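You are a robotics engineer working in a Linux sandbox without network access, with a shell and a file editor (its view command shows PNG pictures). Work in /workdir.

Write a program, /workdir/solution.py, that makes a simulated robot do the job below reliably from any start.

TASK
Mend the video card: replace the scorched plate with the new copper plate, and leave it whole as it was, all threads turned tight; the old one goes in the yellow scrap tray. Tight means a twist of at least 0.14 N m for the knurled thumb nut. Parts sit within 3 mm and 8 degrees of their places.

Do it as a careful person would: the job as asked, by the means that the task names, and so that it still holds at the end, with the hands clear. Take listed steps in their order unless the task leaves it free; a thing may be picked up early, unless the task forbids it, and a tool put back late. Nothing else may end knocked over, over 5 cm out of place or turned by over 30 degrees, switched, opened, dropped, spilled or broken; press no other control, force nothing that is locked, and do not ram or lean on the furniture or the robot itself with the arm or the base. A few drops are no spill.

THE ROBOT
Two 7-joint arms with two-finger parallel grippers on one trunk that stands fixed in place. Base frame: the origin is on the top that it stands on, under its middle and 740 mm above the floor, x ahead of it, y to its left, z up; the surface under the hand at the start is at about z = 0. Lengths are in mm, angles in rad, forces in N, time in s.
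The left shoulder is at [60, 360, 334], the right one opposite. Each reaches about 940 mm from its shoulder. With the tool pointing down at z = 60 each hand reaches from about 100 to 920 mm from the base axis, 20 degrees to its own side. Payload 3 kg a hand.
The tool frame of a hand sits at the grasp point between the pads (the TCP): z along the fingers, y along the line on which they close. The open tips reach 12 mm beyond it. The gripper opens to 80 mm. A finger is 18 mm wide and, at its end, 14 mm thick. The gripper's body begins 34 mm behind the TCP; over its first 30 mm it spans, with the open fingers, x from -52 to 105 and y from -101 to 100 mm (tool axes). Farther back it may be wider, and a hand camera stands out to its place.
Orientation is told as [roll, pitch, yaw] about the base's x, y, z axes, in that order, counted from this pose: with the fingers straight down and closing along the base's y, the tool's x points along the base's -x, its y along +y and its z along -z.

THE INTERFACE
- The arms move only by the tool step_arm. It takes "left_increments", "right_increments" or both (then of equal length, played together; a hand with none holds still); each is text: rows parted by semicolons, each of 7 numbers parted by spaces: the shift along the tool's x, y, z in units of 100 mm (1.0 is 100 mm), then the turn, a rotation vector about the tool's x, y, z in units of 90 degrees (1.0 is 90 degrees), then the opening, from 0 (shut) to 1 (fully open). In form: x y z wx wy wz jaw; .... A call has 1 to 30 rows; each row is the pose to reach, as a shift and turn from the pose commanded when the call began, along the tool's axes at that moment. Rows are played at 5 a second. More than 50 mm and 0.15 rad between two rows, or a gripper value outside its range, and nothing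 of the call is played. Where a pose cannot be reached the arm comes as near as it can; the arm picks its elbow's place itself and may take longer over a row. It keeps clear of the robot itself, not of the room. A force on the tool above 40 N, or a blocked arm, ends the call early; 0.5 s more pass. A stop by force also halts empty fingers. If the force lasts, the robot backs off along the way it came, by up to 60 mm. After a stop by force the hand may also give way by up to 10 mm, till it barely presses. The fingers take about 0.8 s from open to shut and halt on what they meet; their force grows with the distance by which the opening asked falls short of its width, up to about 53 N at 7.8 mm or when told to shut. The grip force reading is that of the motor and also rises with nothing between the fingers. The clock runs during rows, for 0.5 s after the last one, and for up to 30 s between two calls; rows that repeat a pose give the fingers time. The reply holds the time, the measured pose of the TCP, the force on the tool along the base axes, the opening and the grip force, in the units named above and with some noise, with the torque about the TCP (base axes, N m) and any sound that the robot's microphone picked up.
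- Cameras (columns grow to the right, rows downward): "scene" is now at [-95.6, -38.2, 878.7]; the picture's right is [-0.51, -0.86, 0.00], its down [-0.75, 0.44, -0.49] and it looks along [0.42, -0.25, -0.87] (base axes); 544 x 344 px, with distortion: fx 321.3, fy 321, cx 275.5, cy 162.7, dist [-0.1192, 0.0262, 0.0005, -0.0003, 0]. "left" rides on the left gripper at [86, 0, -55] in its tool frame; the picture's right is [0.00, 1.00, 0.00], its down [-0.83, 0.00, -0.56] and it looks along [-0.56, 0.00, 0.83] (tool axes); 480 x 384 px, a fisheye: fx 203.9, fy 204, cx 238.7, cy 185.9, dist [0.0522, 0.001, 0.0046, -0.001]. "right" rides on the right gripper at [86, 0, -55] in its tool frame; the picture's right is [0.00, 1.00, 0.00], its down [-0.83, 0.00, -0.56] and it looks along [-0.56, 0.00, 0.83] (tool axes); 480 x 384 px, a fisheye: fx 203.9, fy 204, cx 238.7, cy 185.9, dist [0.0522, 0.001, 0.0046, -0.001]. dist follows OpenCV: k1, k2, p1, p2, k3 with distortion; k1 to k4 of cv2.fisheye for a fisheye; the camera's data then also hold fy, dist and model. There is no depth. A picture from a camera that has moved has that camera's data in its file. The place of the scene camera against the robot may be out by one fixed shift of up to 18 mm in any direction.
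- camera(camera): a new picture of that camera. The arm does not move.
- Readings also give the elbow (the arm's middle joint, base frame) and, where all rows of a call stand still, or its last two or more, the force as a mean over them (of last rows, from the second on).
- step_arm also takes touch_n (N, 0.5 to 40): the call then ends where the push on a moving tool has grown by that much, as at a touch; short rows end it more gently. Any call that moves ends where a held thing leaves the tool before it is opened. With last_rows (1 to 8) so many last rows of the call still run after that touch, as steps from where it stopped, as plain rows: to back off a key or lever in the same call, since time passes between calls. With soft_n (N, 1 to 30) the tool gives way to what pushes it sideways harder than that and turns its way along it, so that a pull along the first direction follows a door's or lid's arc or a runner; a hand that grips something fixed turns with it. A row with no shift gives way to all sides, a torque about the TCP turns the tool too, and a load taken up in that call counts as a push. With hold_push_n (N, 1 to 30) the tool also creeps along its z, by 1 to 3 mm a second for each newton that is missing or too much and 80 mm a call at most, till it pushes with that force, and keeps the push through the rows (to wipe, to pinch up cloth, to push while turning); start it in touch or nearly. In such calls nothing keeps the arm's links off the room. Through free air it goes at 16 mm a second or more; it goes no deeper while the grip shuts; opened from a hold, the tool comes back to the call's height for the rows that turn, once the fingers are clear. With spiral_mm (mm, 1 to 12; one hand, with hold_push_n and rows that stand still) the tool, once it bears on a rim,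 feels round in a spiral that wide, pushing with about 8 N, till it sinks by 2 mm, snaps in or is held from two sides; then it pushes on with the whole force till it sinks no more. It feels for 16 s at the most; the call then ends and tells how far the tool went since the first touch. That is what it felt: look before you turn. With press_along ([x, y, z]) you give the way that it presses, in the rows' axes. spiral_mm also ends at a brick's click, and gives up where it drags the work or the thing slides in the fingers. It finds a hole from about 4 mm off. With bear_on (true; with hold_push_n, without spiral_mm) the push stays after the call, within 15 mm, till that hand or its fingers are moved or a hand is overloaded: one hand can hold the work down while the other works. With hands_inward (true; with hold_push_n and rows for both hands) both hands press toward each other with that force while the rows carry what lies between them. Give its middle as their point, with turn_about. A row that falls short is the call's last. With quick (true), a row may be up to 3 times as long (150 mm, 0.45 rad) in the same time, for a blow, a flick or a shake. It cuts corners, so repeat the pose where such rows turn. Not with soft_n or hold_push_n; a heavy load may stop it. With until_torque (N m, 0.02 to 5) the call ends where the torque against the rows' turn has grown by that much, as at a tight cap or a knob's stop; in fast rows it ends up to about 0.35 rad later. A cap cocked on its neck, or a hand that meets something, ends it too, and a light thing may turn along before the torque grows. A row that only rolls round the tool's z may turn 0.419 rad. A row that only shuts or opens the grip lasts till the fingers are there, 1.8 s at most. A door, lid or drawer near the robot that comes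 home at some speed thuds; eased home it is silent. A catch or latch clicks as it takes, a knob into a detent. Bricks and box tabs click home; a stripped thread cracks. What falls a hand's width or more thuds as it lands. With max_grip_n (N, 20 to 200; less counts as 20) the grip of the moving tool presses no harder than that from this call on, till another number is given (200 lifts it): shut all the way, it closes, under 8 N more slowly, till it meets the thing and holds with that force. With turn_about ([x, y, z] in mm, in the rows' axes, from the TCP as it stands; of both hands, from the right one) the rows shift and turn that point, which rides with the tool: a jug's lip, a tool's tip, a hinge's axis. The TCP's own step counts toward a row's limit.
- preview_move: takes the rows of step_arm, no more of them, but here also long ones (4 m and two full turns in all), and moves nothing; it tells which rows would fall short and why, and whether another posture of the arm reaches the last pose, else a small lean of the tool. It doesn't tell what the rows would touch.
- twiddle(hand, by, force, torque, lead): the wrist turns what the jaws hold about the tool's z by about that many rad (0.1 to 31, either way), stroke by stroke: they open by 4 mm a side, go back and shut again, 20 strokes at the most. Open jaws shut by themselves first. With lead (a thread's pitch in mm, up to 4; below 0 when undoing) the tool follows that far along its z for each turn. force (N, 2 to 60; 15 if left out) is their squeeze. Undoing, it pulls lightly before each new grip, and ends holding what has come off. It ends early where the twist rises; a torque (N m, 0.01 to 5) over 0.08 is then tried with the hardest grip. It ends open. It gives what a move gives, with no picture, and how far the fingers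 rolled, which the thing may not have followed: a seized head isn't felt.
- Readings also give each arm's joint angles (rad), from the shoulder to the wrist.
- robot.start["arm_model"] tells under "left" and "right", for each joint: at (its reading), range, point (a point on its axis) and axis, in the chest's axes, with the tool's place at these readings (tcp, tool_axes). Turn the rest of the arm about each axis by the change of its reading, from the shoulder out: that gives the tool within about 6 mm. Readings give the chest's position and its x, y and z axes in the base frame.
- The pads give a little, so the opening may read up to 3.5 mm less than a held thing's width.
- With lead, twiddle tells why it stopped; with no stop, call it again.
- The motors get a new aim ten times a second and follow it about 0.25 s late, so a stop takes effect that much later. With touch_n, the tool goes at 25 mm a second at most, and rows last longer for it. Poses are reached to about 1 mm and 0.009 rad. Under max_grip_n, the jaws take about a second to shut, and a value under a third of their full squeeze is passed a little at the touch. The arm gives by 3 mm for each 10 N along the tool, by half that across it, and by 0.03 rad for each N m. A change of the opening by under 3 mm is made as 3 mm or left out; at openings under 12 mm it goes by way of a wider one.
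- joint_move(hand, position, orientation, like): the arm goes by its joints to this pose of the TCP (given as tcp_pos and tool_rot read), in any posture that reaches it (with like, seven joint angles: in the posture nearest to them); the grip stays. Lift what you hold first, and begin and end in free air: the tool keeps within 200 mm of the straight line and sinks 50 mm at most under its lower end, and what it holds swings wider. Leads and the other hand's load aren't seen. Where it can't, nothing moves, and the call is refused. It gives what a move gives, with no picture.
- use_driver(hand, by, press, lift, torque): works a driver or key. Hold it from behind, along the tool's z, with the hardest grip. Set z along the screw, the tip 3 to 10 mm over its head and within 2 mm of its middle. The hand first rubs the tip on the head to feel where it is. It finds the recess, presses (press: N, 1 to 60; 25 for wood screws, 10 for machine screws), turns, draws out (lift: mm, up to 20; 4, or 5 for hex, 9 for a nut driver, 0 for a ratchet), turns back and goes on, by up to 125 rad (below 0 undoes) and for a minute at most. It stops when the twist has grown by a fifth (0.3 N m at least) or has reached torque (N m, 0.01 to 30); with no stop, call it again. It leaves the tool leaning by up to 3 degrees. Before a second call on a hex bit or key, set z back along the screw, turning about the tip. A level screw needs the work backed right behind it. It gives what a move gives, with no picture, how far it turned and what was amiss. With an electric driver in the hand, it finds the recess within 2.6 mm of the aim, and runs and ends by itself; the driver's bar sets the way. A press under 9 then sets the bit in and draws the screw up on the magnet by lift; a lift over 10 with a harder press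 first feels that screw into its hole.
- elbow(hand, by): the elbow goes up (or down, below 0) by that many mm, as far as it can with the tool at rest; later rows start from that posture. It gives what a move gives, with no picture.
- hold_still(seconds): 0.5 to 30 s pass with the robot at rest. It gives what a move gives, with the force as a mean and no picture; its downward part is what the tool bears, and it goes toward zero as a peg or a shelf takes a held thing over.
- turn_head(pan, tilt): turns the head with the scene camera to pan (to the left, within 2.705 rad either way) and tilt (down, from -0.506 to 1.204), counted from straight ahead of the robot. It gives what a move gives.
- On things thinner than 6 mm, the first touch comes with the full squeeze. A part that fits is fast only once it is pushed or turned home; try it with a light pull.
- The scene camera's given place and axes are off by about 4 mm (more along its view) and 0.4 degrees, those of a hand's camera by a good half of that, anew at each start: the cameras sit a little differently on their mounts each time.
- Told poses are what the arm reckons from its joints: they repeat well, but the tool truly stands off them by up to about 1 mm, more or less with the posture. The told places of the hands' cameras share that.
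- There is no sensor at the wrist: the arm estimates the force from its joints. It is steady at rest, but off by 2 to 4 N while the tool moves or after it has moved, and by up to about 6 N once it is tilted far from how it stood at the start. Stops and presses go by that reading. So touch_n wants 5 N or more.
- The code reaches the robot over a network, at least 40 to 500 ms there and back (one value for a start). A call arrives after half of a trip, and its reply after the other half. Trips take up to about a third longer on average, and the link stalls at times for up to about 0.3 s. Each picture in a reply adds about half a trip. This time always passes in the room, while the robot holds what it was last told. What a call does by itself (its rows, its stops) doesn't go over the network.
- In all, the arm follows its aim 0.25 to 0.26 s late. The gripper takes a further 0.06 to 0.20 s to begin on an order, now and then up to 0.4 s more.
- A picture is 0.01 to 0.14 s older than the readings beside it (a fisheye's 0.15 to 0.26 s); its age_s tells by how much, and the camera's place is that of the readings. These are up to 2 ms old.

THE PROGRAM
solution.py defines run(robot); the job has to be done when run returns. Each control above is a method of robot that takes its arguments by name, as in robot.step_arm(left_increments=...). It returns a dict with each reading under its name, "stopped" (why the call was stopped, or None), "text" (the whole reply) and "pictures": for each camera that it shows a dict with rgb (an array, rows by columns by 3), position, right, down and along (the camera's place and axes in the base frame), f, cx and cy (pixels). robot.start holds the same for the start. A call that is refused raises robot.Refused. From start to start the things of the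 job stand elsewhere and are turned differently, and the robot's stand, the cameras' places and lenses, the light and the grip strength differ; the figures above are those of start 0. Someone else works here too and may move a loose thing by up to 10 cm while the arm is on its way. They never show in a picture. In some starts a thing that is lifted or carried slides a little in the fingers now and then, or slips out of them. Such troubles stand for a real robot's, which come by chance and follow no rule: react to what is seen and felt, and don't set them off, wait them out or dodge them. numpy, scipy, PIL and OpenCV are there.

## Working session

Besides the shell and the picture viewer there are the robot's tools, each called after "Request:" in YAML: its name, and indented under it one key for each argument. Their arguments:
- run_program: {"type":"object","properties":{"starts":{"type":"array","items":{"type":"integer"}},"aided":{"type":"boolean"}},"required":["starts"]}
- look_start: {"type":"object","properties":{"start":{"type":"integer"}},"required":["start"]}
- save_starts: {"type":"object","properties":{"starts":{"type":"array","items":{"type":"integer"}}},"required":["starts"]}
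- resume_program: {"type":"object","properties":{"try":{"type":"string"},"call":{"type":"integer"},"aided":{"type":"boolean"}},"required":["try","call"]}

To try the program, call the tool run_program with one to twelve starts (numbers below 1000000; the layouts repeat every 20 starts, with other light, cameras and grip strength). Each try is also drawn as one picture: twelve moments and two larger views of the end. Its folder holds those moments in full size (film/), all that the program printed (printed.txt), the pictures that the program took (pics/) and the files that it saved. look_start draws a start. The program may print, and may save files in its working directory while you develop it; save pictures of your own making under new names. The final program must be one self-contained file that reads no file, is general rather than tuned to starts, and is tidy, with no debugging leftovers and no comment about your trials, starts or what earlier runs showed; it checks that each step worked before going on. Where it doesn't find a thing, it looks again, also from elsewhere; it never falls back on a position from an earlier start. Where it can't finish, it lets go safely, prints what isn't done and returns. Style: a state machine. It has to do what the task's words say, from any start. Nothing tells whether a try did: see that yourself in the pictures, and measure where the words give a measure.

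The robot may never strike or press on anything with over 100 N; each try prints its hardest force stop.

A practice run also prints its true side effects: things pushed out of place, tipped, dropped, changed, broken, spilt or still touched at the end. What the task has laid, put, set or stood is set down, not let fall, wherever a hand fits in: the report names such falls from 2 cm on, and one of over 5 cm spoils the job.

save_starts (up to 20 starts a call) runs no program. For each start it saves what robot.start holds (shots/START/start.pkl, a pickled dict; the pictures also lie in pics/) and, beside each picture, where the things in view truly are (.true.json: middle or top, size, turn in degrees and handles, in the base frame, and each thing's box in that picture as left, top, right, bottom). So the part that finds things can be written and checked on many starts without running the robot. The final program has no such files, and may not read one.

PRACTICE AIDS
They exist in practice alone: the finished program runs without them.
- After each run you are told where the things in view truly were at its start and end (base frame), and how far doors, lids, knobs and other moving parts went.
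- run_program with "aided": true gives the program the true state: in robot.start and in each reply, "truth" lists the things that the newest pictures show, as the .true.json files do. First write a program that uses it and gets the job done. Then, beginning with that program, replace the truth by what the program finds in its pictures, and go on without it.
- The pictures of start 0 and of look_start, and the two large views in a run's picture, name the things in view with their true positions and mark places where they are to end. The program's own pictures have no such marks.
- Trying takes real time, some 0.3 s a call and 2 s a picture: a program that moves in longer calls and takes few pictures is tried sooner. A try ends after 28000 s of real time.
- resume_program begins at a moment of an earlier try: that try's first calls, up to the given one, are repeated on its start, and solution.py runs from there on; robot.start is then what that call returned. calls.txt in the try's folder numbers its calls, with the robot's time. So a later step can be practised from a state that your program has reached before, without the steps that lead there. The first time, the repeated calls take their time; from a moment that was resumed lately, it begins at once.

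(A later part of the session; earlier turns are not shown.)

```bash
cd /workdir && cat src/55_things.py; cat dev/tail.py; cat dev/build.sh; cat dev/tr.py
```

```text
# ----------------------------------------------------------------------------- the things of the job

STUD_SPACING = 86.0
BOARD_TOP = 12.0
STUD_TOP = 65.5
SHROUD_TOP = 52.0
FAN_TOP = 48.0
SEAT_TOP = 20.0
NUT_TOP = 76.0
NUT_LOOSE_TOP = 81.0
NUT_AXIS_DEPTH = 9.75
HOLDER_TOP = 19.0
TRAY_FLOOR = 4.0
LEAFLET_WIDTH = 420.0
LEAFLET_LEAN = 0.47
CLEAR_FIT = 0.85
LEANS = tuple(pose(turn=turn) for turn in ((0, 0, 0), (0.3, 0, 0), (-0.3, 0, 0), (0, 0.2, 0), (0, -0.2, 0)))
# (x, y, top, length, width) of the card's base, lugs, board, edge connector, pocket and clamps.
CARD_PIECES = ((0, 0, 5, 226, 92), (0, 0, 9, 268, 24), (0, 0, 12, 202, 70), (-23, -38, 12, 88, 8), (0, 0, 17, 46, 46),
               (70, 38, 16, 18, 15), (70, -38, 16, 18, 15), (-70, 38, 16, 18, 15))


def shroud_walls():
    rim = rectangle(160, 58, 4)
    sides, ends = rim[rim[:, 2] == 0], rim[(rim[:, 2] != 0) & (np.abs(rim[:, 1]) > 11)]
    fans = [wall(circle(x, 22.6, 32, -1), 0, np.nan) for x in (-33, 33)]
    return np.vstack([wall(sides, 0, -10.5), wall(ends, 0, np.nan), *fans])


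def sink_walls():
    """Its two eyes and their necks, the fins next to the fans, its sides, and the fans' hubs and screws."""
    ring, neck, block = circle(86, 8, 24), rectangle(158, 13.6, 2), rectangle(125.8, 58, 4)
    fin = block[block[:, 2] > 0] * (1, 1, -1, 1)
    screws = [circle(33 + x, 1.9, 4) + (0, y, 0, 0) for x in (-21.6, 21.6) for y in (-21.6, 21.6)]
    eye = np.vstack([ring[ring[:, 0] > 82], circle(86, 3.1, 12, -1), neck[(neck[:, 0] > 73) & (neck[:, 2] == 0)]])
    end = np.vstack([wall(eye, -25, -25), wall(fin, -12, -12), wall(np.vstack([circle(33, 8.1, 12), *screws]), 0, 0)])
    return np.vstack([end, end * (-1, 1, -1, 1, 1, 1), wall(block[block[:, 2] == 0][::3], -8, -28)])


def lying_nut_outline(eye):
    """The rims, the hole and the flanks of a nut with its axis along x, as far as it doesn't hide them itself."""
    eye = eye + (0, 0, NUT_AXIS_DEPTH)
    towards, distance = math.atan2(eye[2], eye[1]), math.hypot(eye[1], eye[2])
    rows = []
    for x, radius, count in ((9, 9.9, 24), (-9, 9.9, 24), (-15, 6.6, 16), (9, 2.6, 8), (-15, 2.6, 8)):
        edge_on = abs(eye[0] - x) < 0.3 * distance
        rows += [(x, radius, angle, np.sign(x)) for angle in np.arange(count) * 2 * math.pi / count
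                 if not edge_on or radius * math.cos(angle) > 3]
    for radius, xs in ((9.9, range(-8, 9, 2)), (6.6, (-14, -12.5, -11))):
        rows += [(x, radius, side * math.acos(min(1.0, radius / distance)), 0) for x in xs for side in (-1, 1)]
    x, radius, angle, end = np.array(rows).T
    cos, sin = np.cos(angle + towards), np.sin(angle + towards)
    points = np.stack([x, radius * cos, radius * sin], -1)
    rays = points + np.linspace(1, 28, 14)[:, None, None] * (eye - points) / norm(eye - points, axis=-1, keepdims=True)
    girth = 9.6 * (np.abs(rays[..., 0]) < 8.8) + 6.3 * (np.abs(rays[..., 0] + 11.8) < 3)
    seen = (norm(rays[..., 1:], axis=-1) >= girth).all(0)
    normals, tangents = np.stack([end, cos, sin], -1), np.stack([end == 0, -sin * end, cos * end], -1)
    return points[seen] - (0, 0, NUT_AXIS_DEPTH), normals[seen], tangents[seen]


def unrolled(place):
    """A lying nut's pose turned about its axis, so that its top is up."""
    axis = place @ level(0, 0, -NUT_AXIS_DEPTH)
    return level(*axis[:3, 3], yaw_of(axis)) @ pose(turn=(0, -math.asin(axis[2, 0]), 0)) @ level(0, 0, NUT_AXIS_DEPTH)


def grip_pose(yaw, depth, along, pitch):
    """The tool in a part's frame, with its camera's side raised by pitch and its tips so deep under the top."""
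    tip = 12 * math.cos(pitch) + 9 * abs(math.sin(pitch))
    return level(0, 0, 0, yaw) @ level(along, 0, tip - depth) @ FINGERS_DOWN @ pose(turn=(0, pitch, 0))


@dataclasses.dataclass(eq=False)
class Kind:
    """A kind of thing, how it looks and how it is gripped. A thing's pose is that of the middle of its top."""

    size: tuple
    period: float  # the turn that leaves it the same, 0 if any does
    face: tuple  # the size of its top
    colour: object
    outline: object  # a function of the eye, or rows of walls
    channels: tuple  # images in which its outline may show
    patches: tuple = ()  # (x, length, width) of what has its colour, if not the whole top
    pieces: tuple = None  # as a box has them
    tries: int = 2  # of fitting the outline, from guesses a little apart
    sure: float = 0.45  # the least share of the outline that must show
    rests: tuple = LEANS  # ways in which it may lie on something uneven, from a pose that fits roughly
    blur: float = 0.0  # what one view can't tell of its place
    lean: float = 0.75  # how far it may lean while it is carried
    opening: float = 80.0
    holds: tuple = ()  # (cost, depth, shift along it, pitch) of its grips
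    spares: tuple = ()  # (frame, width, holds) of grips that will only do to lay it aside

    def __post_init__(self):
        yaws = sorted({*self.same_looks().round(6), round(math.pi, 6)})
        self.grips = [(cost, grip_pose(yaw, *hold)) for cost, *hold in self.holds for yaw in yaws]
        self.spare_grips, self.spare_widths = [], {}
        for (frame, width, holds), yaw in itertools.product(self.spares, yaws):
            for cost, *hold in holds:
                grip = frame @ grip_pose(yaw, *hold)
                self.spare_grips.append((cost, grip))
                self.spare_widths[id(grip)] = width
        if not callable(self.outline):
            self.outline = walls_outline(self.outline, self.face)
        self.patches = self.patches or ((0, *self.face),)
        self.is_long = self.size[0] > 2 * self.size[1]
        self.depth = max((hold[1] for hold in self.holds), default=0.0)
        spans = (np.linspace(-side, side, 2 + side // 20) / 2 for side in self.size[:2])
        self.underside = grid(*spans, -self.size[2]).reshape(-1, 3)
        self.body = np.vstack([self.underside * (1, 1, share) for share in (0, 0.5, 1)])

    def width_in(self, grip):
        return self.spare_widths.get(id(grip), self.size[1])

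    def same_looks(self):
        return np.arange(0, 2 * math.pi - 0.01, self.period or math.pi / 6)

    def fit(self, views, guess, spread=LYING_FLAT, frame=None):
        """The pose near a guess that fits the views, and how sure it is that this thing lies there."""
        spread = tuple(spread[:5]) + (spread[5] if self.period else 1e-5,)
        axes, chance, best = guess if frame is None else frame, np.random.default_rng(0), (guess, 0.0)
        face = np.array([grid(*(np.linspace(-side, side, 8) / 2 for side in size)) + (x, 0, 0) for x, *size in self.patches])
        for attempt, channel in zip(range(self.tries), itertools.cycle(self.channels)):
            nudge = chance.normal(0, np.minimum(spread, (3, 3, 4, 0.03, 0.03, 0.04))) * (attempt >= len(self.channels))
            start = axes @ pose(nudge[:3], nudge[3:]) @ inv(axes) @ guess
            place, quality, _ = fit_outline(views, self, channel, start, spread, 7.0, frame)
            if frame is None:
                quality *= min(1.0, float(mean_of(colour_at(views, self.colour, carry(place, face)), least=8)) / 0.45)
            if quality > best[1] + 0.03:
                best = place, quality
            if quality > CLEAR_FIT:
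                break
        return best

    def fit_held(self, view, guess):
        """The same for a thing between the pads, where it can do little but sink and, if it is long, tip.

        From straight above its sinking doesn't show.
        """
        ray = guess[:3, 3] - view.eye
        spread = (1.2, 1, 0.1 + 10 * (1 - ray[2] ** 2 / (ray @ ray)), 0.005, 0.3 if self.is_long else 0.005, 0.01)
        return self.fit([view], guess, spread, level(*view.tool[:3, 3], yaw_of(view.tool)))

    def guesses(self, views, near, z, reach, count=4):
        """Poses at a height round a point where the thing's colour shows in about its shape."""
        step = max(2.0, self.face[1] / 12)
        offsets = np.arange(-reach - self.face[0], reach + self.face[0], step)
        points = grid(near[0] + offsets, near[1] + offsets, z)
        seen = mean_of(colour_at(views, self.colour, points), 0).astype(np.float32)
        half = math.ceil(0.75 * self.face[0] / step) + 3
        patch = grid(*[np.arange(-half, half + 1) * step] * 2)
        yaws, scores = np.arange(0, max(self.period, 0.1), 0.13), []
        for yaw in yaws:
            turned = carry(level(0, 0, 0, -yaw), patch)[..., :2]
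            beyond = np.min([(np.abs(turned - (x, 0)) - np.array(size) / 2).max(-1) for x, *size in self.patches], 0)
            inside, round_it = beyond < 0, (beyond > step) & (beyond < 4 * step)
            scores.append(cv2.filter2D(seen, -1, (inside / inside.sum() - round_it / round_it.sum()).astype(np.float32)))
        score = np.max(scores, 0) * (norm(points[..., :2] - near[:2], axis=-1) < reach)
        for _ in range(count):
            cell = np.unravel_index(score.argmax(), score.shape)
            if score[cell] < 0.12:
                return
            yaw = yaws[np.argmax([layer[cell] for layer in scores])]
            for turn in np.arange(8) * math.pi / 4 if self.period > math.pi else (0,):
                yield level(*points[cell], yaw + turn)
            score[norm(points - points[cell], axis=-1) < 0.7 * self.face[0]] = 0

    def find(self, views, near, z, reach, spread=LYING_FLAT):
        """The pose of the thing within reach of a point, or None."""
        fits = [self.fit(views, guess, spread) for guess in self.guesses(views, near, z, reach)]
        place, quality = max(fits, key=lambda fit: fit[1], default=(None, 0.0))
        return place if quality > self.sure else None


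NUT_WALLS = np.vstack([wall(circle(0, 9.9, 24), 0, 0), wall(circle(0, 2.6, 8, -1), 0, 0)])
PLATE_WALLS = np.vstack([wall(rectangle(40, 40, 3), 0, 0), wall(rectangle(40, 40, 3), np.nan, -6)])
PLATE_HOLDS = ((0, 4.5, 0, 0.0), (5, 4.5, 0, 0.2), (10, 4.5, 0, 0.4), (14, 4.5, 0, 0.5), (17, 4.5, 0, 0.58),
               (19, 4.5, 0, 0.65), (21, 4.5, 0, 0.72), (18, 3, 8, 0.3), (18, 3, -8, -0.3), (20, 3, 8, 0.45),
               (22, 3, 8, 0.58), (24, 3, 12, 0.52), (25, 3, 12, 0.62))
SHROUD = Kind((188, 58, 29), math.pi, (160, 58), red, shroud_walls(), (redness,),
              pieces=((0, 0, 0, 160, 58, 29), (0, 0, 0, 188, 16, 29)),
              holds=((0, 11, 0, 0.0), (6, 11, 15, 0.0), (8, 11, 0, 0.15), (9, 11, 25, 0.15), (12, 11, 38, 0.2),
                     (16, 11, 52, 0.25), (18, 11, 52, 0.4), (10, 7, 0, 0.0), (22, 11, 68, 0.2)),
              spares=((np.eye(4), 16, ((28, 11, 91, 0.0), (30, 11, 92.5, 0.2))),))
SINK = Kind((188, 58, 28), math.pi, (118, 52), deep_blue, sink_walls(), (any_colour, whiteness),
            patches=((-33, 11, 11), (33, 11, 11)), tries=24, sure=0.55, lean=0.35,
            pieces=((0, 0, 0, 118, 52, 8), (0, 0, -8, 126, 58, 20), (0, 0, -25, 188, 16, 3)),
            holds=((0, 24, 0, 0.15), (3, 24, 12, 0.2), (7, 24, 24, 0.25), (13, 24, 36, 0.3), (16, 24, 42, 0.2),
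                   (19, 24, 48, 0.2), (24, 24, 53, 0.2), (9, 20, 0, 0.1), (14, 15, 0, 0.0), (24, 15, 22, 0.1)))
NUT = Kind((20, 20, 24), 0, (17, 17), pale, NUT_WALLS, (whiteness, any_colour), tries=12, sure=0.6, blur=2.5,
           opening=38.0, holds=((0, 20, 0, 0.0), (5, 20, 0, -0.12), (9, 20, 0, 0.25), (13, 10, 0, 0.0)))
# A lying nut's pose is that of the top of its knob. A slanting grip lets the hand stand it up on its stud.
LYING_NUT = Kind((30, 20, 19), 2 * math.pi, (18, 12), pale, lying_nut_outline, (any_colour, whiteness),
                 pieces=((-3, 0, 0, 24, 20, 19),), sure=0.55, lean=1.9, opening=38.0,
                 rests=tuple(level(0, 0, 0, yaw) @ pose(turn=(0, pitch, 0))
                             for yaw in (0, math.pi) for pitch in (0, 0.35, -0.35)),
                 holds=((0, 17, 2.5, 0.72), (2, 17, 2.5, 0.62), (6, 17, -1.5, -0.42), (10, 17, 1, 0.3), (14, 17, 0, 0.0),
                        (7, 13, 2.5, 0.72), (12, 13, -1.5, -0.42), (16, 12, 0, 0.0)),
                 spares=[(level(-3 * math.sin(turn), 0, 0, turn), width, ((cost, 16, 0, 0.0), (cost + 6, 12, 0, 0.0)))
                         for turn, width, cost in zip(np.arange(1, 8) * math.pi / 8, (26, 29, 29, 24, 29, 29, 26),
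                                                      (24, 30, 26, 18, 26, 30, 24))])
KNOB_IN_NUT = pose((0, 0, -9), (0, -math.pi / 2, 0)) @ level(0, 0, NUT_AXIS_DEPTH)
NEW_PLATE = Kind((40, 40, 6), math.pi / 2, (40, 40), copper, PLATE_WALLS, (any_colour, warmth), tries=8,
                 opening=51.0, holds=PLATE_HOLDS)
OLD_PLATE = Kind((40, 40, 6), math.pi / 2, (40, 40), brown, wall(rectangle(40, 40, 3), 0, np.nan), (warmth, darkness),
                 blur=2.0, opening=51.0, holds=PLATE_HOLDS)
TRAY = Kind((104, 104, 24), math.pi / 2, (104, 104), yellow, wall(rectangle(104, 104, 8), 0, -24), (yellowness,),
            pieces=((0, 0, -20, 104, 104, 4), (50, 0, 0, 4, 104, 24), (-50, 0, 0, 4, 104, 24),
                    (0, 50, 0, 104, 4, 24), (0, -50, 0, 104, 4, 24)))


class Part:
    """A loose thing: where it is, where it was at first, and how far it has been dealt with."""

    def __init__(self, name, kind, room):
        self.name, self.kind, self.room = name, kind, room
        self.place = self.home = None
        self.fitted = self.tight = False

    def put(self, place):
        self.place = place
        self.room.low[self.name] = Box(place, self.kind.size, self.kind.pieces)

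    def begin_at(self, place):
        self.home = place
        self.put(place)

    def is_at(self, place, within):
        return norm(self.place[:3, 3] - place[:3, 3]) < within

    def is_parked(self):
        return self.place[2, 3] < self.kind.size[2] + 4


def red_patches(view):
    """Where a view shows large red patches on a blue ground, the likeliest first."""
    count, labels = cv2.connectedComponents(cv2.dilate(red(view).astype(np.uint8), np.ones((3, 3))))
    found = []
    for label in range(1, count):
        pixels = np.argwhere(labels == label)[:, ::-1]
        middle = view.on_plane(pixels.mean(0), SHROUD_TOP)
        if len(pixels) > 25 and norm(middle[:2]) < 900:
            ground = mean_of(colour_at([view], blue, middle * (1, 1, 0) + grid(*[np.linspace(-130, 130, 14)] * 2)))
            found.append((len(pixels) * (float(ground) + 0.02), middle))
    return [middle for _, middle in sorted(found, key=lambda item: -item[0])]


def find_leaflet(views, card):
    """The pose of the middle of the leaflet's lower edge, with y pointing behind it, or None.

    Seen from the front it is a pale band of known width with the coloured table before and beside it.
    """
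    step, half = 5.0, LEAFLET_WIDTH / 2
    offsets = np.arange(-600, 600, step)
    x, y = np.moveaxis(grid(np.arange(-56, 57) * step, np.arange(-8, 9) * step)[..., :2], -1, 0)
    band = (np.abs(x) < half) & (y > 0) & (y < 30)
    before = (np.abs(x) < half) & (y < 0) & (y > -30)
    beside = (np.abs(x) > half + 12) & (np.abs(y - 5) < 20)
    ground = grid(offsets, offsets)
    seen = mean_of(colour_at(views, paper, carry(card, ground)), 0).astype(np.float32)
    best, best_score = None, 0.45
    for yaw in np.arange(-0.7, 0.7, 0.02):
        cells = (carry(level(0, 0, 0, yaw), ground)[..., :2] - offsets[0]) / step
        turned = cv2.remap(seen, cells.astype(np.float32), None, cv2.INTER_LINEAR)
        inside, *outside = (cv2.filter2D(turned, -1, (part / part.sum()).astype(np.float32))
                            for part in (band, before, beside & (x < 0), beside & (x > 0)))
        score = inside - outside[0] - 0.25 * (outside[1] + outside[2])
        score *= (np.abs(ground[..., 0]) < 250) & (np.abs(ground[..., 1] - 210) < 160)
        cell = np.unravel_index(score.argmax(), score.shape)
        if score[cell] > best_score:
            best, best_score = card @ level(0, 0, 0, yaw) @ level(*ground[cell]), score[cell]
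    return best


def leaflet_solids(edge):
    face = edge @ pose(turn=(-LEAFLET_LEAN, 0, 0)) @ level(0, 10, 300)
    return [Box(face, (LEAFLET_WIDTH + 30, 20, 300)), Box(edge @ level(0, 170, 268), (LEAFLET_WIDTH + 30, 70, 268))]


def holder_solid(views, plate):
    """The copper plate lies on one of two posts on a pink board."""
    far_half = grid(np.linspace(0, 65, 8), np.linspace(-28, 28, 7), -8)
    ways = [at_height(plate, 13) @ level(0, 0, 0, yaw) @ level(39, 0) for yaw in NEW_PLATE.same_looks()]
    holder = max(ways, key=lambda way: mean_of(colour_at(views, pink, carry(way, far_half))))
    return Box(holder, (150, 70, 13), ((0, 0, -8, 150, 70, 5), (-39, 0, 0, 24, 24, 13), (39, 0, 0, 24, 24, 13)))


def card_solids(card):
    pieces = [(x, y, top - 18, length, width, top) for x, y, top, length, width in CARD_PIECES]
    solids = {'board': Box(card @ level(0, 0, 18), (262, 86, 18), pieces),
              'bracket': Box(card @ level(-101, 0, 28), (4, 76, 28))}
    for end in (-1, 1):
        solids[f'stud {end}'] = Box(card @ level(end * STUD_SPACING, 0, STUD_TOP), (8, 8, STUD_TOP))
    return solids




# ---- development tracing
import pickle, time, traceback
np.set_printoptions(linewidth=220, suppress=True, precision=2)
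FITS, LOG, TR = [], [], open('trace.txt', 'w')
def rep(m): return np.r_[m[:3, 3], np.degrees(turn_of(m))].round(2)
def trace(*a): print(*a, file=TR, flush=True)
class Spy:
    def __init__(self, robot):
        self.r, self.start, self.Refused, self.n, self.clock, self.truth = robot, robot.start, robot.Refused, 0, 0, {}
        self.cpu = time.process_time()
    def __getattr__(self, name):
        f = getattr(self.r, name)
        def call(**k):
            self.n += 1
            if self.clock > TIME_CAP: raise SystemError('time cap')
            t_before = self.clock + time.process_time() - self.cpu
            try: r = f(**k)
            except self.Refused as e:
                trace('   #%d' % self.n, name, 'REFUSED', np.array(k.get('like', [])), np.array(k.get('position', [])), str(e)[:200]); raise
            self.clock = r.get('clock', self.clock); self.cpu = time.process_time()
            T = r.get('truth') or []
            T = [t for t in (T if isinstance(T, list) else T['things']) if 'centre' in t]
            if name == 'camera':
                arm = JOB.arms.get(k['camera'])
                LOG.append(dict(n=self.n, cam=k['camera'], pic=r['pictures'][k['camera']], truth=T, state=STATE[0], tool=arm and arm.tool.copy(), width=arm and arm.width, shift=arm and arm.lens_shift.copy(), white=arm and np.median(arm.whites, 0)))
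                trace('   #%d picture %d' % (self.n, len(LOG) - 1), '; '.join('%s %s y%s t%s' % (t['name'].split()[0] if 'plate' in t['name'] else t['name'].split()[-1], t['centre'], t['yaw'], t['tilt']) for t in T if any(w in t['name'] for w in WATCH[0])))
            elif name == 'preview_move':
                if 'short' in r['text']: trace('   #%d preview' % self.n, r['text'][:230])
            else:
                h = k.get('hand') or ('left' if 'left_increments' in k else 'right')
                opt = {a: b for a, b in k.items() if 'incr' not in a and a not in ('hand', 'position', 'orientation', 'like', 'press_along')}
                rows = k.get(h + '_increments', '').count(';') + 1
                extra = ' | '.join(l for l in r['text'].split('\n') if not l.startswith(('left', 'right', 'chest', 'head', 'clock')))[:260]
                trace('   #%d t%.0f %s %s' % (self.n, self.clock, h[0], 'rows%d' % rows if name == 'step_arm' else name), opt or '', r[h + '_tcp_pos'], r[h + '_tool_rot'], 'F', r[h + '_force'], 'Mz', r[h + '_moment'][2], 'w', r[h + '_grip_width'], np.array(r[h + '_joint angles']), 'dev %.2f' % np.abs(np.array(k['like']) - r[h + '_joint angles']).max() if name == 'joint_move' else '', extra)
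            return r
        return call
STATE, WATCH = [''], [()]
def wrap_method(cls, name, before=None, after=None):
    f = getattr(cls, name)
    def g(self, *a, **k):
        if before: before(self, *a, **k)
        t0 = time.process_time()
        r = f(self, *a, **k)
        if after: after(self, r, time.process_time() - t0, *a, **k)
        return r
    setattr(cls, name, g)
for _s in State:
    if hasattr(Job, _s.name.lower()):
        def _b(self, _s=_s):
            STATE[0] = _s.name; trace('==', _s.name, self.part and self.part.name, self.arm.hand, 't%.0f' % self.robot.clock)
            if _s.name == 'RECOVER': return
            WATCH[0] = ('nut',) if 'NUT' in _s.name else ('shroud', 'sink', 'fan') if 'COOLER' in _s.name else ('scorched', 'tray') if 'OLD' in _s.name else ('copper',) if 'NEW' in _s.name else ()
        wrap_method(Job, _s.name.lower(), _b)
KINDS = {id(v): k for k, v in globals().items() if isinstance(v, Kind)}
wrap_method(Kind, 'fit', after=lambda s, r, t, views, place, *a, **k: (trace('  fit', KINDS[id(s)], len(views), rep(r[0]), 'q%.2f' % r[1], 'moved', rep(inv(place) @ r[0])), FITS.append((KINDS[id(s)], len(LOG), len(views), place, a, r))))
wrap_method(Room, 'plans', after=lambda s, r, t, *a, **k: trace('  plans', len(r), '%.1fs' % t, *([r[0][0], 'slack %.1f' % s.slack_along(a[0], [r[0][0]], r[0][1][:1] + densify(r[0][1], 30, 0.3))[0]] if r else [])))
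wrap_method(Handling, 'slide', after=lambda s, r, t: trace('  slide %.2f' % r, rep(s.held)))
wrap_method(Handling, 'insert', after=lambda s, r, t, target, *a: trace('  insert', r, 'over %.2f' % s.height_over(target), rep(inv(target) @ s.arm.tool @ s.held)))
wrap_method(Job, 'calibrate', after=lambda s, r, t, *a: trace('  calibrated', r is not None and rep(r), s.arm.lens_shift * [1, 1, 1, 1000, 1000, 1000]))
wrap_method(Job, 'ease', after=lambda s, r, t, h: trace('  ease', h, round(r, 1), '%.1fs' % t))
_leaf = find_leaflet
def find_leaflet(views, card):
    r = _leaf(views, card); trace('  leaflet', None if r is None else rep(r @ level(0, 96.5))); return r
_print = print
def print(*a, **k):
    _print(*a, **k)
    if 'file' not in k: _print('PRINT', *a, file=TR, flush=True)
def run(robot):
    global JOB
    spy = Spy(robot); JOB = Job(spy)
    try: JOB.run()
    except Exception:
        trace(traceback.format_exc()); _print(traceback.format_exc()[-600:])
    finally:
        pickle.dump(LOG, open('log.pkl', 'wb')); pickle.dump(FITS, open('fits.pkl', 'wb')); _print('end t%.0f calls %d' % (spy.clock, spy.n))
MOST_TROUBLES_IN_A_STEP = 8
TIME_CAP = 3000
#!/bin/bash
# build.sh dev|final [extra files]
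cd /workdir; mode=$1; shift
if [ $mode = final ]; then cat src/*.py > solution.py; else cat src/*.py dev/tail.py "$@" > solution.py; fi
python3 -m py_compile solution.py && wc -l solution.py
import sys,re
# tr.py RUN [from] : compact trace
L=open(f'/workdir/runs/{sys.argv[1]}/trace.txt').read().split('\n'); out=[]; last=None
a=int(sys.argv[2]) if len(sys.argv)>2 else 0; b=int(sys.argv[3]) if len(sys.argv)>3 else len(L)
for i,l in enumerate(L):
    if not a<=i+1<=b: continue
    if l.startswith('=='): out.append('\n%d %s'%(i+1,l[3:].replace(' nut','').replace('right','r').replace('left','l')))
    elif l.startswith('PRINT'): out.append(' !'+re.sub(r'Trouble at "[^"]*": ','',l[6:]))
    elif l.startswith('  slide'): out.append(' slide%s'%l.split()[1])
    elif l.startswith('  insert'): out.append(' insert %s %s'%(l.split()[1],l.split()[3]))
    elif l.startswith('  plans 0'): out.append(' noplan')
    elif ' preview' in l: out.append(' short')
    elif ' picture' in l:
        t=re.findall(r'nut \[([^\]]*)\] y(\S*) t(\d+)',l); t=['(%s y%s t%s)'%(c.replace('.0','').replace(' ',''),y.replace('.0',''),k) for c,y,k in t if not (c.endswith('64.0') and k=='0')]
        if t and t!=last: out.append(' p%s%s'%(l.split()[2],''.join(t))); last=t
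    elif re.match(r'  fit \S+ 1 ',l): m=re.match(r'  fit (\S+) 1 \[([^\]]*)\] (q\S+)',l); v=[float(x) for x in m.group(2).split()]; out.append(' %s[%.1f %.1f %.1f]%s'%(m.group(1)[0],*v[:3],m.group(3)))
    elif 'force on the tool' in l and 'touch_n' not in l: out.append(' FORCE@%d'%(i+1))
print(''.join(out))
```

```bash
cd /workdir && python3 dev/tr.py 034_start2 | tail -30; grep -n "insert" runs/034_start2/trace.txt
```

```text
1 SURVEY None r t0
57 UNDO_NUT first r t70 N[245.3 -366.4 76.0]q0.94 p9(245,-367,89 y-76 t0) N[246.9 -367.4 102.5]q1.00 slide2.00
134 PARK_NUT first r t311 p10(260,-674,12 y-45 t0) N[260.7 -674.1 24.0]q0.88
145 UNDO_NUT second r t339 N[246.0 -195.6 76.0]q0.81 p12(245,-194,88 y7 t0) N[244.5 -194.2 100.6]q0.84 slide0.42
185 PARK_NUT second r t448 p13(277,-100,12 y-7 t0) N[277.1 -101.4 24.0]q1.00
194 PARK_COOLER shroud r t462 S[245.6 -280.8 52.0]q0.67 S[246.6 -280.3 105.9]q0.95 slide0.95 S[187.9 -41.7 29.0]q0.99
218 PARK_COOLER heat sink r t502 S[245.8 -280.5 48.0]q0.80 S[246.5 -279.9 104.3]q0.84 slide1.64 S[351.9 -281.3 28.0]q0.89
251 SCRAP_OLD_PLATE scorched plate r t553 O[246.0 -280.0 20.0]q0.79 O[246.8 -281.2 44.8]q1.00 slide1.43 !practice drop at row 3 of 23 !the scorched plate slipped out of the fingers.
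270 RECOVER scorched plate r t575
352 SCRAP_OLD_PLATE scorched plate r t643 O[253.8 -334.1 18.0]q0.95 O[251.1 -333.9 82.7]q0.96 slide0.13 T[366.6 -568.2 24.0]q0.75 O[366.7 -569.9 10.0]q1.00
383 FIT_NEW_PLATE copper plate r t690 N[218.7 -486.7 19.0]q1.00 N[219.1 -487.1 54.5]q1.00 slide0.67 N[245.5 -281.1 65.1]q1.00 slide1.41 insert True 0.45 N[245.7 -280.3 20.0]q0.98
411 SEAT_COOLER heat sink r t727 S[351.8 -281.8 28.0]q0.87 S[352.4 -281.4 66.8]q0.90 slide1.30 S[247.3 -280.3 105.0]q0.89 slide1.08 insert False 2.55 !the heat sink does not go into its place.
446 RECOVER heat sink r t794 noplan !the heat sink slipped out of the fingers.
450 RECOVER heat sink r t799 S[256.9 -280.8 120.0]q0.19 S[245.9 -281.0 48.0]q0.00 S[188.1 -300.1 120.0]q0.16 S[288.6 -210.6 120.0]q0.14 S[292.0 -338.2 120.0]q0.13 S[222.0 -227.5 40.0]q0.17 S[275.5 -343.9 40.0]q0.23 S[194.8 -306.2 40.0]q0.20 S[307.2 -232.7 40.0]q0.21 S[215.0 -233.9 48.0]q0.23 S[267.8 -338.5 48.0]q0.25 S[301.0 -252.8 48.0]q0.25 S[279.6 -238.9 28.0]q0.38 S[279.9 -342.2 28.0]q0.25 S[193.3 -267.8 28.0]q0.20 S[253.1 -271.9 108.2]q0.23 S[245.3 -276.2 58.5]q0.05 S[191.6 -294.8 135.3]q0.27 S[285.5 -212.3 114.1]q0.18 S[284.4 -333.1 125.4]q0.13 S[226.3 -215.4 18.0]q0.22 S[281.2 -342.3 24.4]q0.21 S[193.7 -303.8 23.7]q0.24 S[313.7 -238.4 25.8]q0.31 S[225.3 -215.7 20.2]q0.24 S[274.4 -344.6 43.9]q0.23 S[298.8 -246.1 52.8]q0.23 S[283.1 -232.7 20.8]q0.41 S[284.4 -340.3 12.8]q0.25 S[195.5 -280.5 23.1]q0.22 S[282.5 -234.9 20.0]q0.45 S[282.3 -231.8 21.3]q0.43 S[282.9 -231.2 18.5]q0.50 S[295.7 -239.8 7.2]q0.44 S[282.7 -237.3 16.0]q0.42 S[260.3 -274.2 109.4]q0.30 S[254.8 -275.6 118.1]q0.24 S[256.5 -279.9 119.6]q0.28 S[255.2 -282.1 123.5]q0.33 S[258.3 -280.0 119.7]q0.19 S[190.1 -302.9 134.0]q0.29 S[191.8 -295.6 138.3]q0.26 S[192.2 -296.3 139.0]q0.27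 S[191.8 -295.2 138.5]q0.29 S[189.5 -293.0 134.3]q0.28 S[282.5 -234.9 20.0]q0.45 S[282.3 -231.8 21.3]q0.43 S[282.9 -231.2 18.5]q0.50 S[295.7 -239.8 7.2]q0.44 S[282.7 -237.3 16.0]q0.42 S[255.2 -282.2 125.9]q0.30 S[256.1 -282.0 124.7]q0.27 S[247.7 -285.2 120.6]q0.36 S[259.0 -276.5 109.6]q0.38 S[250.6 -280.0 122.9]q0.29 S[190.1 -302.9 134.0]q0.29 S[191.8 -295.6 138.3]q0.26 S[192.2 -296.3 139.0]q0.27 S[191.8 -295.2 138.5]q0.29 S[189.5 -293.0 134.3]q0.28 !the heat sink is not to be seen.
691 RECOVER heat sink r t922 !the heat sink is not to be seen.
932 RECOVER heat sink r t1085 !the heat sink is not to be seen.
1168 RECOVER heat sink r t1234 !the heat sink is not to be seen.
1402 RECOVER heat sink r t1381 !the heat sink is not to be seen.
1645 RECOVER heat sink r t1550 !the heat sink is not to be seen.
1907 RECOVER heat sink r t1751 !the heat sink is not to be seen. !Not done: put the heat sink and the shroud back; put the thumb nuts back; turn the thumb nuts tight; check the card.
406:  insert True over 0.45 [-0.16  1.14  0.45 -0.14 -0.23 -0.21]
444:  insert False over 2.55 [ 0.24 -0.29  2.55  0.5  -0.39  1.75]
```

```bash
cd /workdir && sed -n 411,452p runs/034_start2/trace.txt | cut -c1-420
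```

```text
== SEAT_COOLER heat sink right t727
  plans 26 2.9s [-0.76 -0.53  1.48  2.88  0.55  0.59 -1.41] slack 9.0
   #320 t732 r joint_move  [370.4, -249.7, 114.8] [0.002, 0.443, 0.679] F [-0.6, -0.4, 0.0] Mz -0.09 w 51.0 [ 1.97  0.59 -1.46  2.63  0.56  1.01 -0.72] dev 0.04 
   #321 t734 r joint_move  [471.9, -158.4, 147.4] [-0.131, 0.237, 1.351] F [0.4, -1.2, 0.9] Mz -0.11 w 51.0 [ 1.89  0.43 -1.32  2.49  0.27  0.64 -1.  ] dev 0.06 
   #322 t736 r joint_move  [389.3, -141.3, 114.5] [0.176, 0.196, 1.195] F [-0.1, -0.3, 1.3] Mz -0.21 w 51.0 [ 1.49  0.16 -0.89  2.56  0.24  0.76 -0.78] dev 0.07 
   #323 t737 r joint_move  [340.3, -116.3, 166.8] [0.316, 0.15, 1.065] F [0.1, -0.3, 1.2] Mz -0.15 w 51.0 [ 1.17 -0.1  -0.54  2.62  0.22  0.88 -0.57] dev 0.05 
   #324 t739 r joint_move  [318.4, -122.1, 243.3] [0.26, 0.112, 0.911] F [0.3, -0.7, 1.0] Mz -0.04 w 51.0 [ 0.84 -0.39 -0.19  2.69  0.18  1.   -0.34] dev 0.02 
   #325 t740 r joint_move  [365.2, -141.9, 275.9] [0.188, -0.028, 0.829] F [0.0, 0.2, 0.4] Mz -0.34 w 51.0 [ 0.52 -0.45  0.03  2.68  0.25  0.95 -0.43] dev 0.01 
   #326 t742 r joint_move  [407.3, -173.2, 302.3] [0.082, -0.134, 0.756] F [1.1, 0.1, -0.9] Mz -0.12 w 51.0 [ 0.2  -0.5   0.25  2.67  0.31  0.89 -0.52] dev 0.01 
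   #327 t743 r joint_move  [444.8, -211.3, 318.8] [-0.044, -0.194, 0.697] F [-2.0, -1.4, 0.5] Mz -0.25 w 51.0 [-0.12 -0.56  0.47  2.65  0.38  0.83 -0.61] dev 0.02 
   #328 t745 r joint_move  [423.5, -206.7, 249.4] [-0.134, -0.035, 0.99] F [-0.8, -0.7, 0.0] Mz 0.01 w 51.0 [-0.34 -0.55  0.81  2.73  0.44  0.75 -0.88] dev 0.01 
   #329 t746 r joint_move  [392.9, -219.4, 179.0] [-0.119, 0.148, 1.265] F [0.4, 0.4, -0.2] Mz 0.02 w 51.0 [-0.52 -0.51  1.1   2.81  0.44  0.66 -1.11] dev 0.06 
   #330 t748 r joint_move  [352.4, -245.6, 114.8] [0.002, 0.302, 1.56] F [0.9, -0.8, 1.0] Mz 0.04 w 51.0 [-0.77 -0.58  1.51  2.87  0.62  0.62 -1.46] dev 0.07 
   #332 t750 r rows5  [352.5, -245.3, 63.7] [0.0, 0.302, 1.559] F [2.1, 0.9, -1.0] Mz -0.05 w 79.9 [-1.15 -0.49  1.92  2.85  0.65  0.41 -1.44]  
   #333 picture 36 sink [351.0, -280.0, 10.0] y-90.0 t0; fan [352.0, -248.0, 22.0] y-90.0 t0; fan [351.0, -313.0, 22.0] y-91.0 t0; shroud [187.0, -40.0, 15.0] y-150.0 t0
  fit SINK 1 [ 351.77 -281.76   28.     -0.      0.    -90.53] q0.87 moved [ 0.45 -0.12  0.   -0.   -0.   -0.05]
   #334 t752 r rows1  [351.9, -245.9, 52.2] [0.0, 0.303, 1.56] F [1.7, 1.0, 1.8] Mz -0.05 w 79.9 [-1.25 -0.5   2.03  2.84  0.68  0.38 -1.45]  
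   #335 t755 r rows11 {'touch_n': 7} [352.1, -246.2, 18.2] [0.0, 0.304, 1.558] F [1.6, 0.3, 1.9] Mz 0.1 w 79.9 [-1.51 -0.55  2.31  2.79  0.8   0.28 -1.52]  
   #336 t758 r rows3 {'max_grip_n': 20} [352.0, -246.1, 18.1] [0.0, 0.302, 1.558] F [1.5, 0.7, 2.8] Mz 0.0 w 58.0 [-1.51 -0.55  2.31  2.79  0.8   0.28 -1.52]  
   #337 t759 r rows3 {'max_grip_n': 200} [351.9, -246.0, 18.1] [0.0, 0.302, 1.56] F [1.1, -0.1, 0.8] Mz 0.12 w 57.7 [-1.51 -0.55  2.31  2.79  0.8   0.28 -1.52]  
   #338 t762 r rows9 {'touch_n': 14, 'max_grip_n': 200} [351.6, -245.7, 56.1] [0.002, 0.3, 1.559] F [0.2, -1.8, -2.2] Mz -0.13 w 57.7 [-1.22 -0.5   1.99  2.85  0.68  0.39 -1.45]  
   #339 picture 37 sink [352.0, -280.0, 48.0] y-91.0 t0; fan [353.0, -247.0, 60.0] y-91.0 t0; fan [351.0, -313.0, 60.0] y-91.0 t0; shroud [187.0, -40.0, 15.0] y-150.0 t0
  fit SINK 1 [ 352.43 -281.41   66.81   -0.17   -0.05  -91.01] q0.90 moved [-0.08  1.25  0.89  0.03 -0.25 -0.3 ]
  slide 1.30 [ 37.08   0.     1.18 177.95   0.    27.08]
  plans 4 0.1s [-1.22 -0.5   1.99  2.85  0.68  0.39 -1.45] slack 9.0
   #341 t766 r rows11  [246.4, -244.9, 94.8] [0.0, 0.298, 1.569] F [0.7, -1.3, -2.1] Mz 0.04 w 57.7 [-0.21 -1.59  1.79  3.03  1.5   1.54 -1.67]  
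   #342 picture 38 sink [246.0, -279.0, 86.0] y-90.0 t0; fan [247.0, -247.0, 98.0] y-90.0 t0; fan [246.0, -313.0, 98.0] y-90.0 t0; shroud [187.0, -40.0, 15.0] y-150.0 t0
  fit SINK 1 [ 247.32 -280.29  104.99   -0.14   -0.1   -90.42] q0.89 moved [-0.41  0.98  0.43 -0.02 -0.38 -0.32]
  slide 1.08 [ 37.08   0.     1.18 177.95   0.    27.08]
   #343 t768 r rows3 {'touch_n': 7} [246.0, -245.6, 87.1] [0.0, 0.3, 1.567] F [1.1, 1.0, -2.9] Mz -0.02 w 57.7 [-0.23 -1.52  1.81  3.03  1.5   1.46 -1.66]  
   #344 t769 r rows3  [245.9, -245.4, 87.6] [-0.002, 0.3, 1.569] F [0.5, -1.1, -0.8] Mz -0.02 w 57.7 [-0.23 -1.5   1.8   3.03  1.49  1.45 -1.66]  
   #345 t771 r rows8 {'touch_n': 5.0} [245.8, -245.1, 83.5] [0.0, 0.3, 1.569] F [0.7, -1.0, -2.8] Mz -0.04 w 57.7 [-0.25 -1.43  1.8   3.03  1.48  1.37 -1.66]  stopped in row 6 (right hand): the force on the tool changed by as much as was asked; the commanded pose now lies on the row's line, as far along as the tool got
   #346 t794 r rows3 {'hold_push_n': 5.0, 'spiral_mm': 3} [244.6, -245.6, 40.4] [-0.009, 0.309, 1.599] F [8.4, -4.3, 2.8] Mz -1.82 w 57.8 [-0.35 -1.29  1.98  2.99  1.61  1.17 -1.68]  the right tool went since the first touch: [-1.3, -0.1, 2.0]
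  insert False over 2.55 [ 0.24 -0.29  2.55  0.5  -0.39  1.75]
PRINT Trouble at "put the heat sink and the shroud back": the heat sink does not go into its place.
== RECOVER heat sink right t794
  plans 0 3.0s
   #347 t799 r rows5  [253.4, -244.4, 109.3] [0.021, 0.323, 1.616] F [-12.7, -28.5, -11.6] Mz -1.51 w 59.1 [-0.28 -1.39  1.67  3.02  1.32  1.35 -1.7 ]  
PRINT Trouble at "put things right after a trouble": the heat sink slipped out of the fingers.
== RECOVER heat sink right t799
   #348 t801 r rows3  [257.8, -234.1, 113.5] [-0.005, 0.311, 1.661] F [2.3, -0.1, -0.5] Mz -0.36 w 67.1 [-0.26 -1.4   1.66  3.01  1.33  1.33 -1.72]  
   #349 t802 r rows1  [257.8, -234.3, 114.3] [-0.003, 0.311, 1.661] F [1.6, 0.6, -0.3] Mz -0.42 w 67.1 [-0.26 -1.4   1.66  3.01  1.32  1.33 -1.72]  
```

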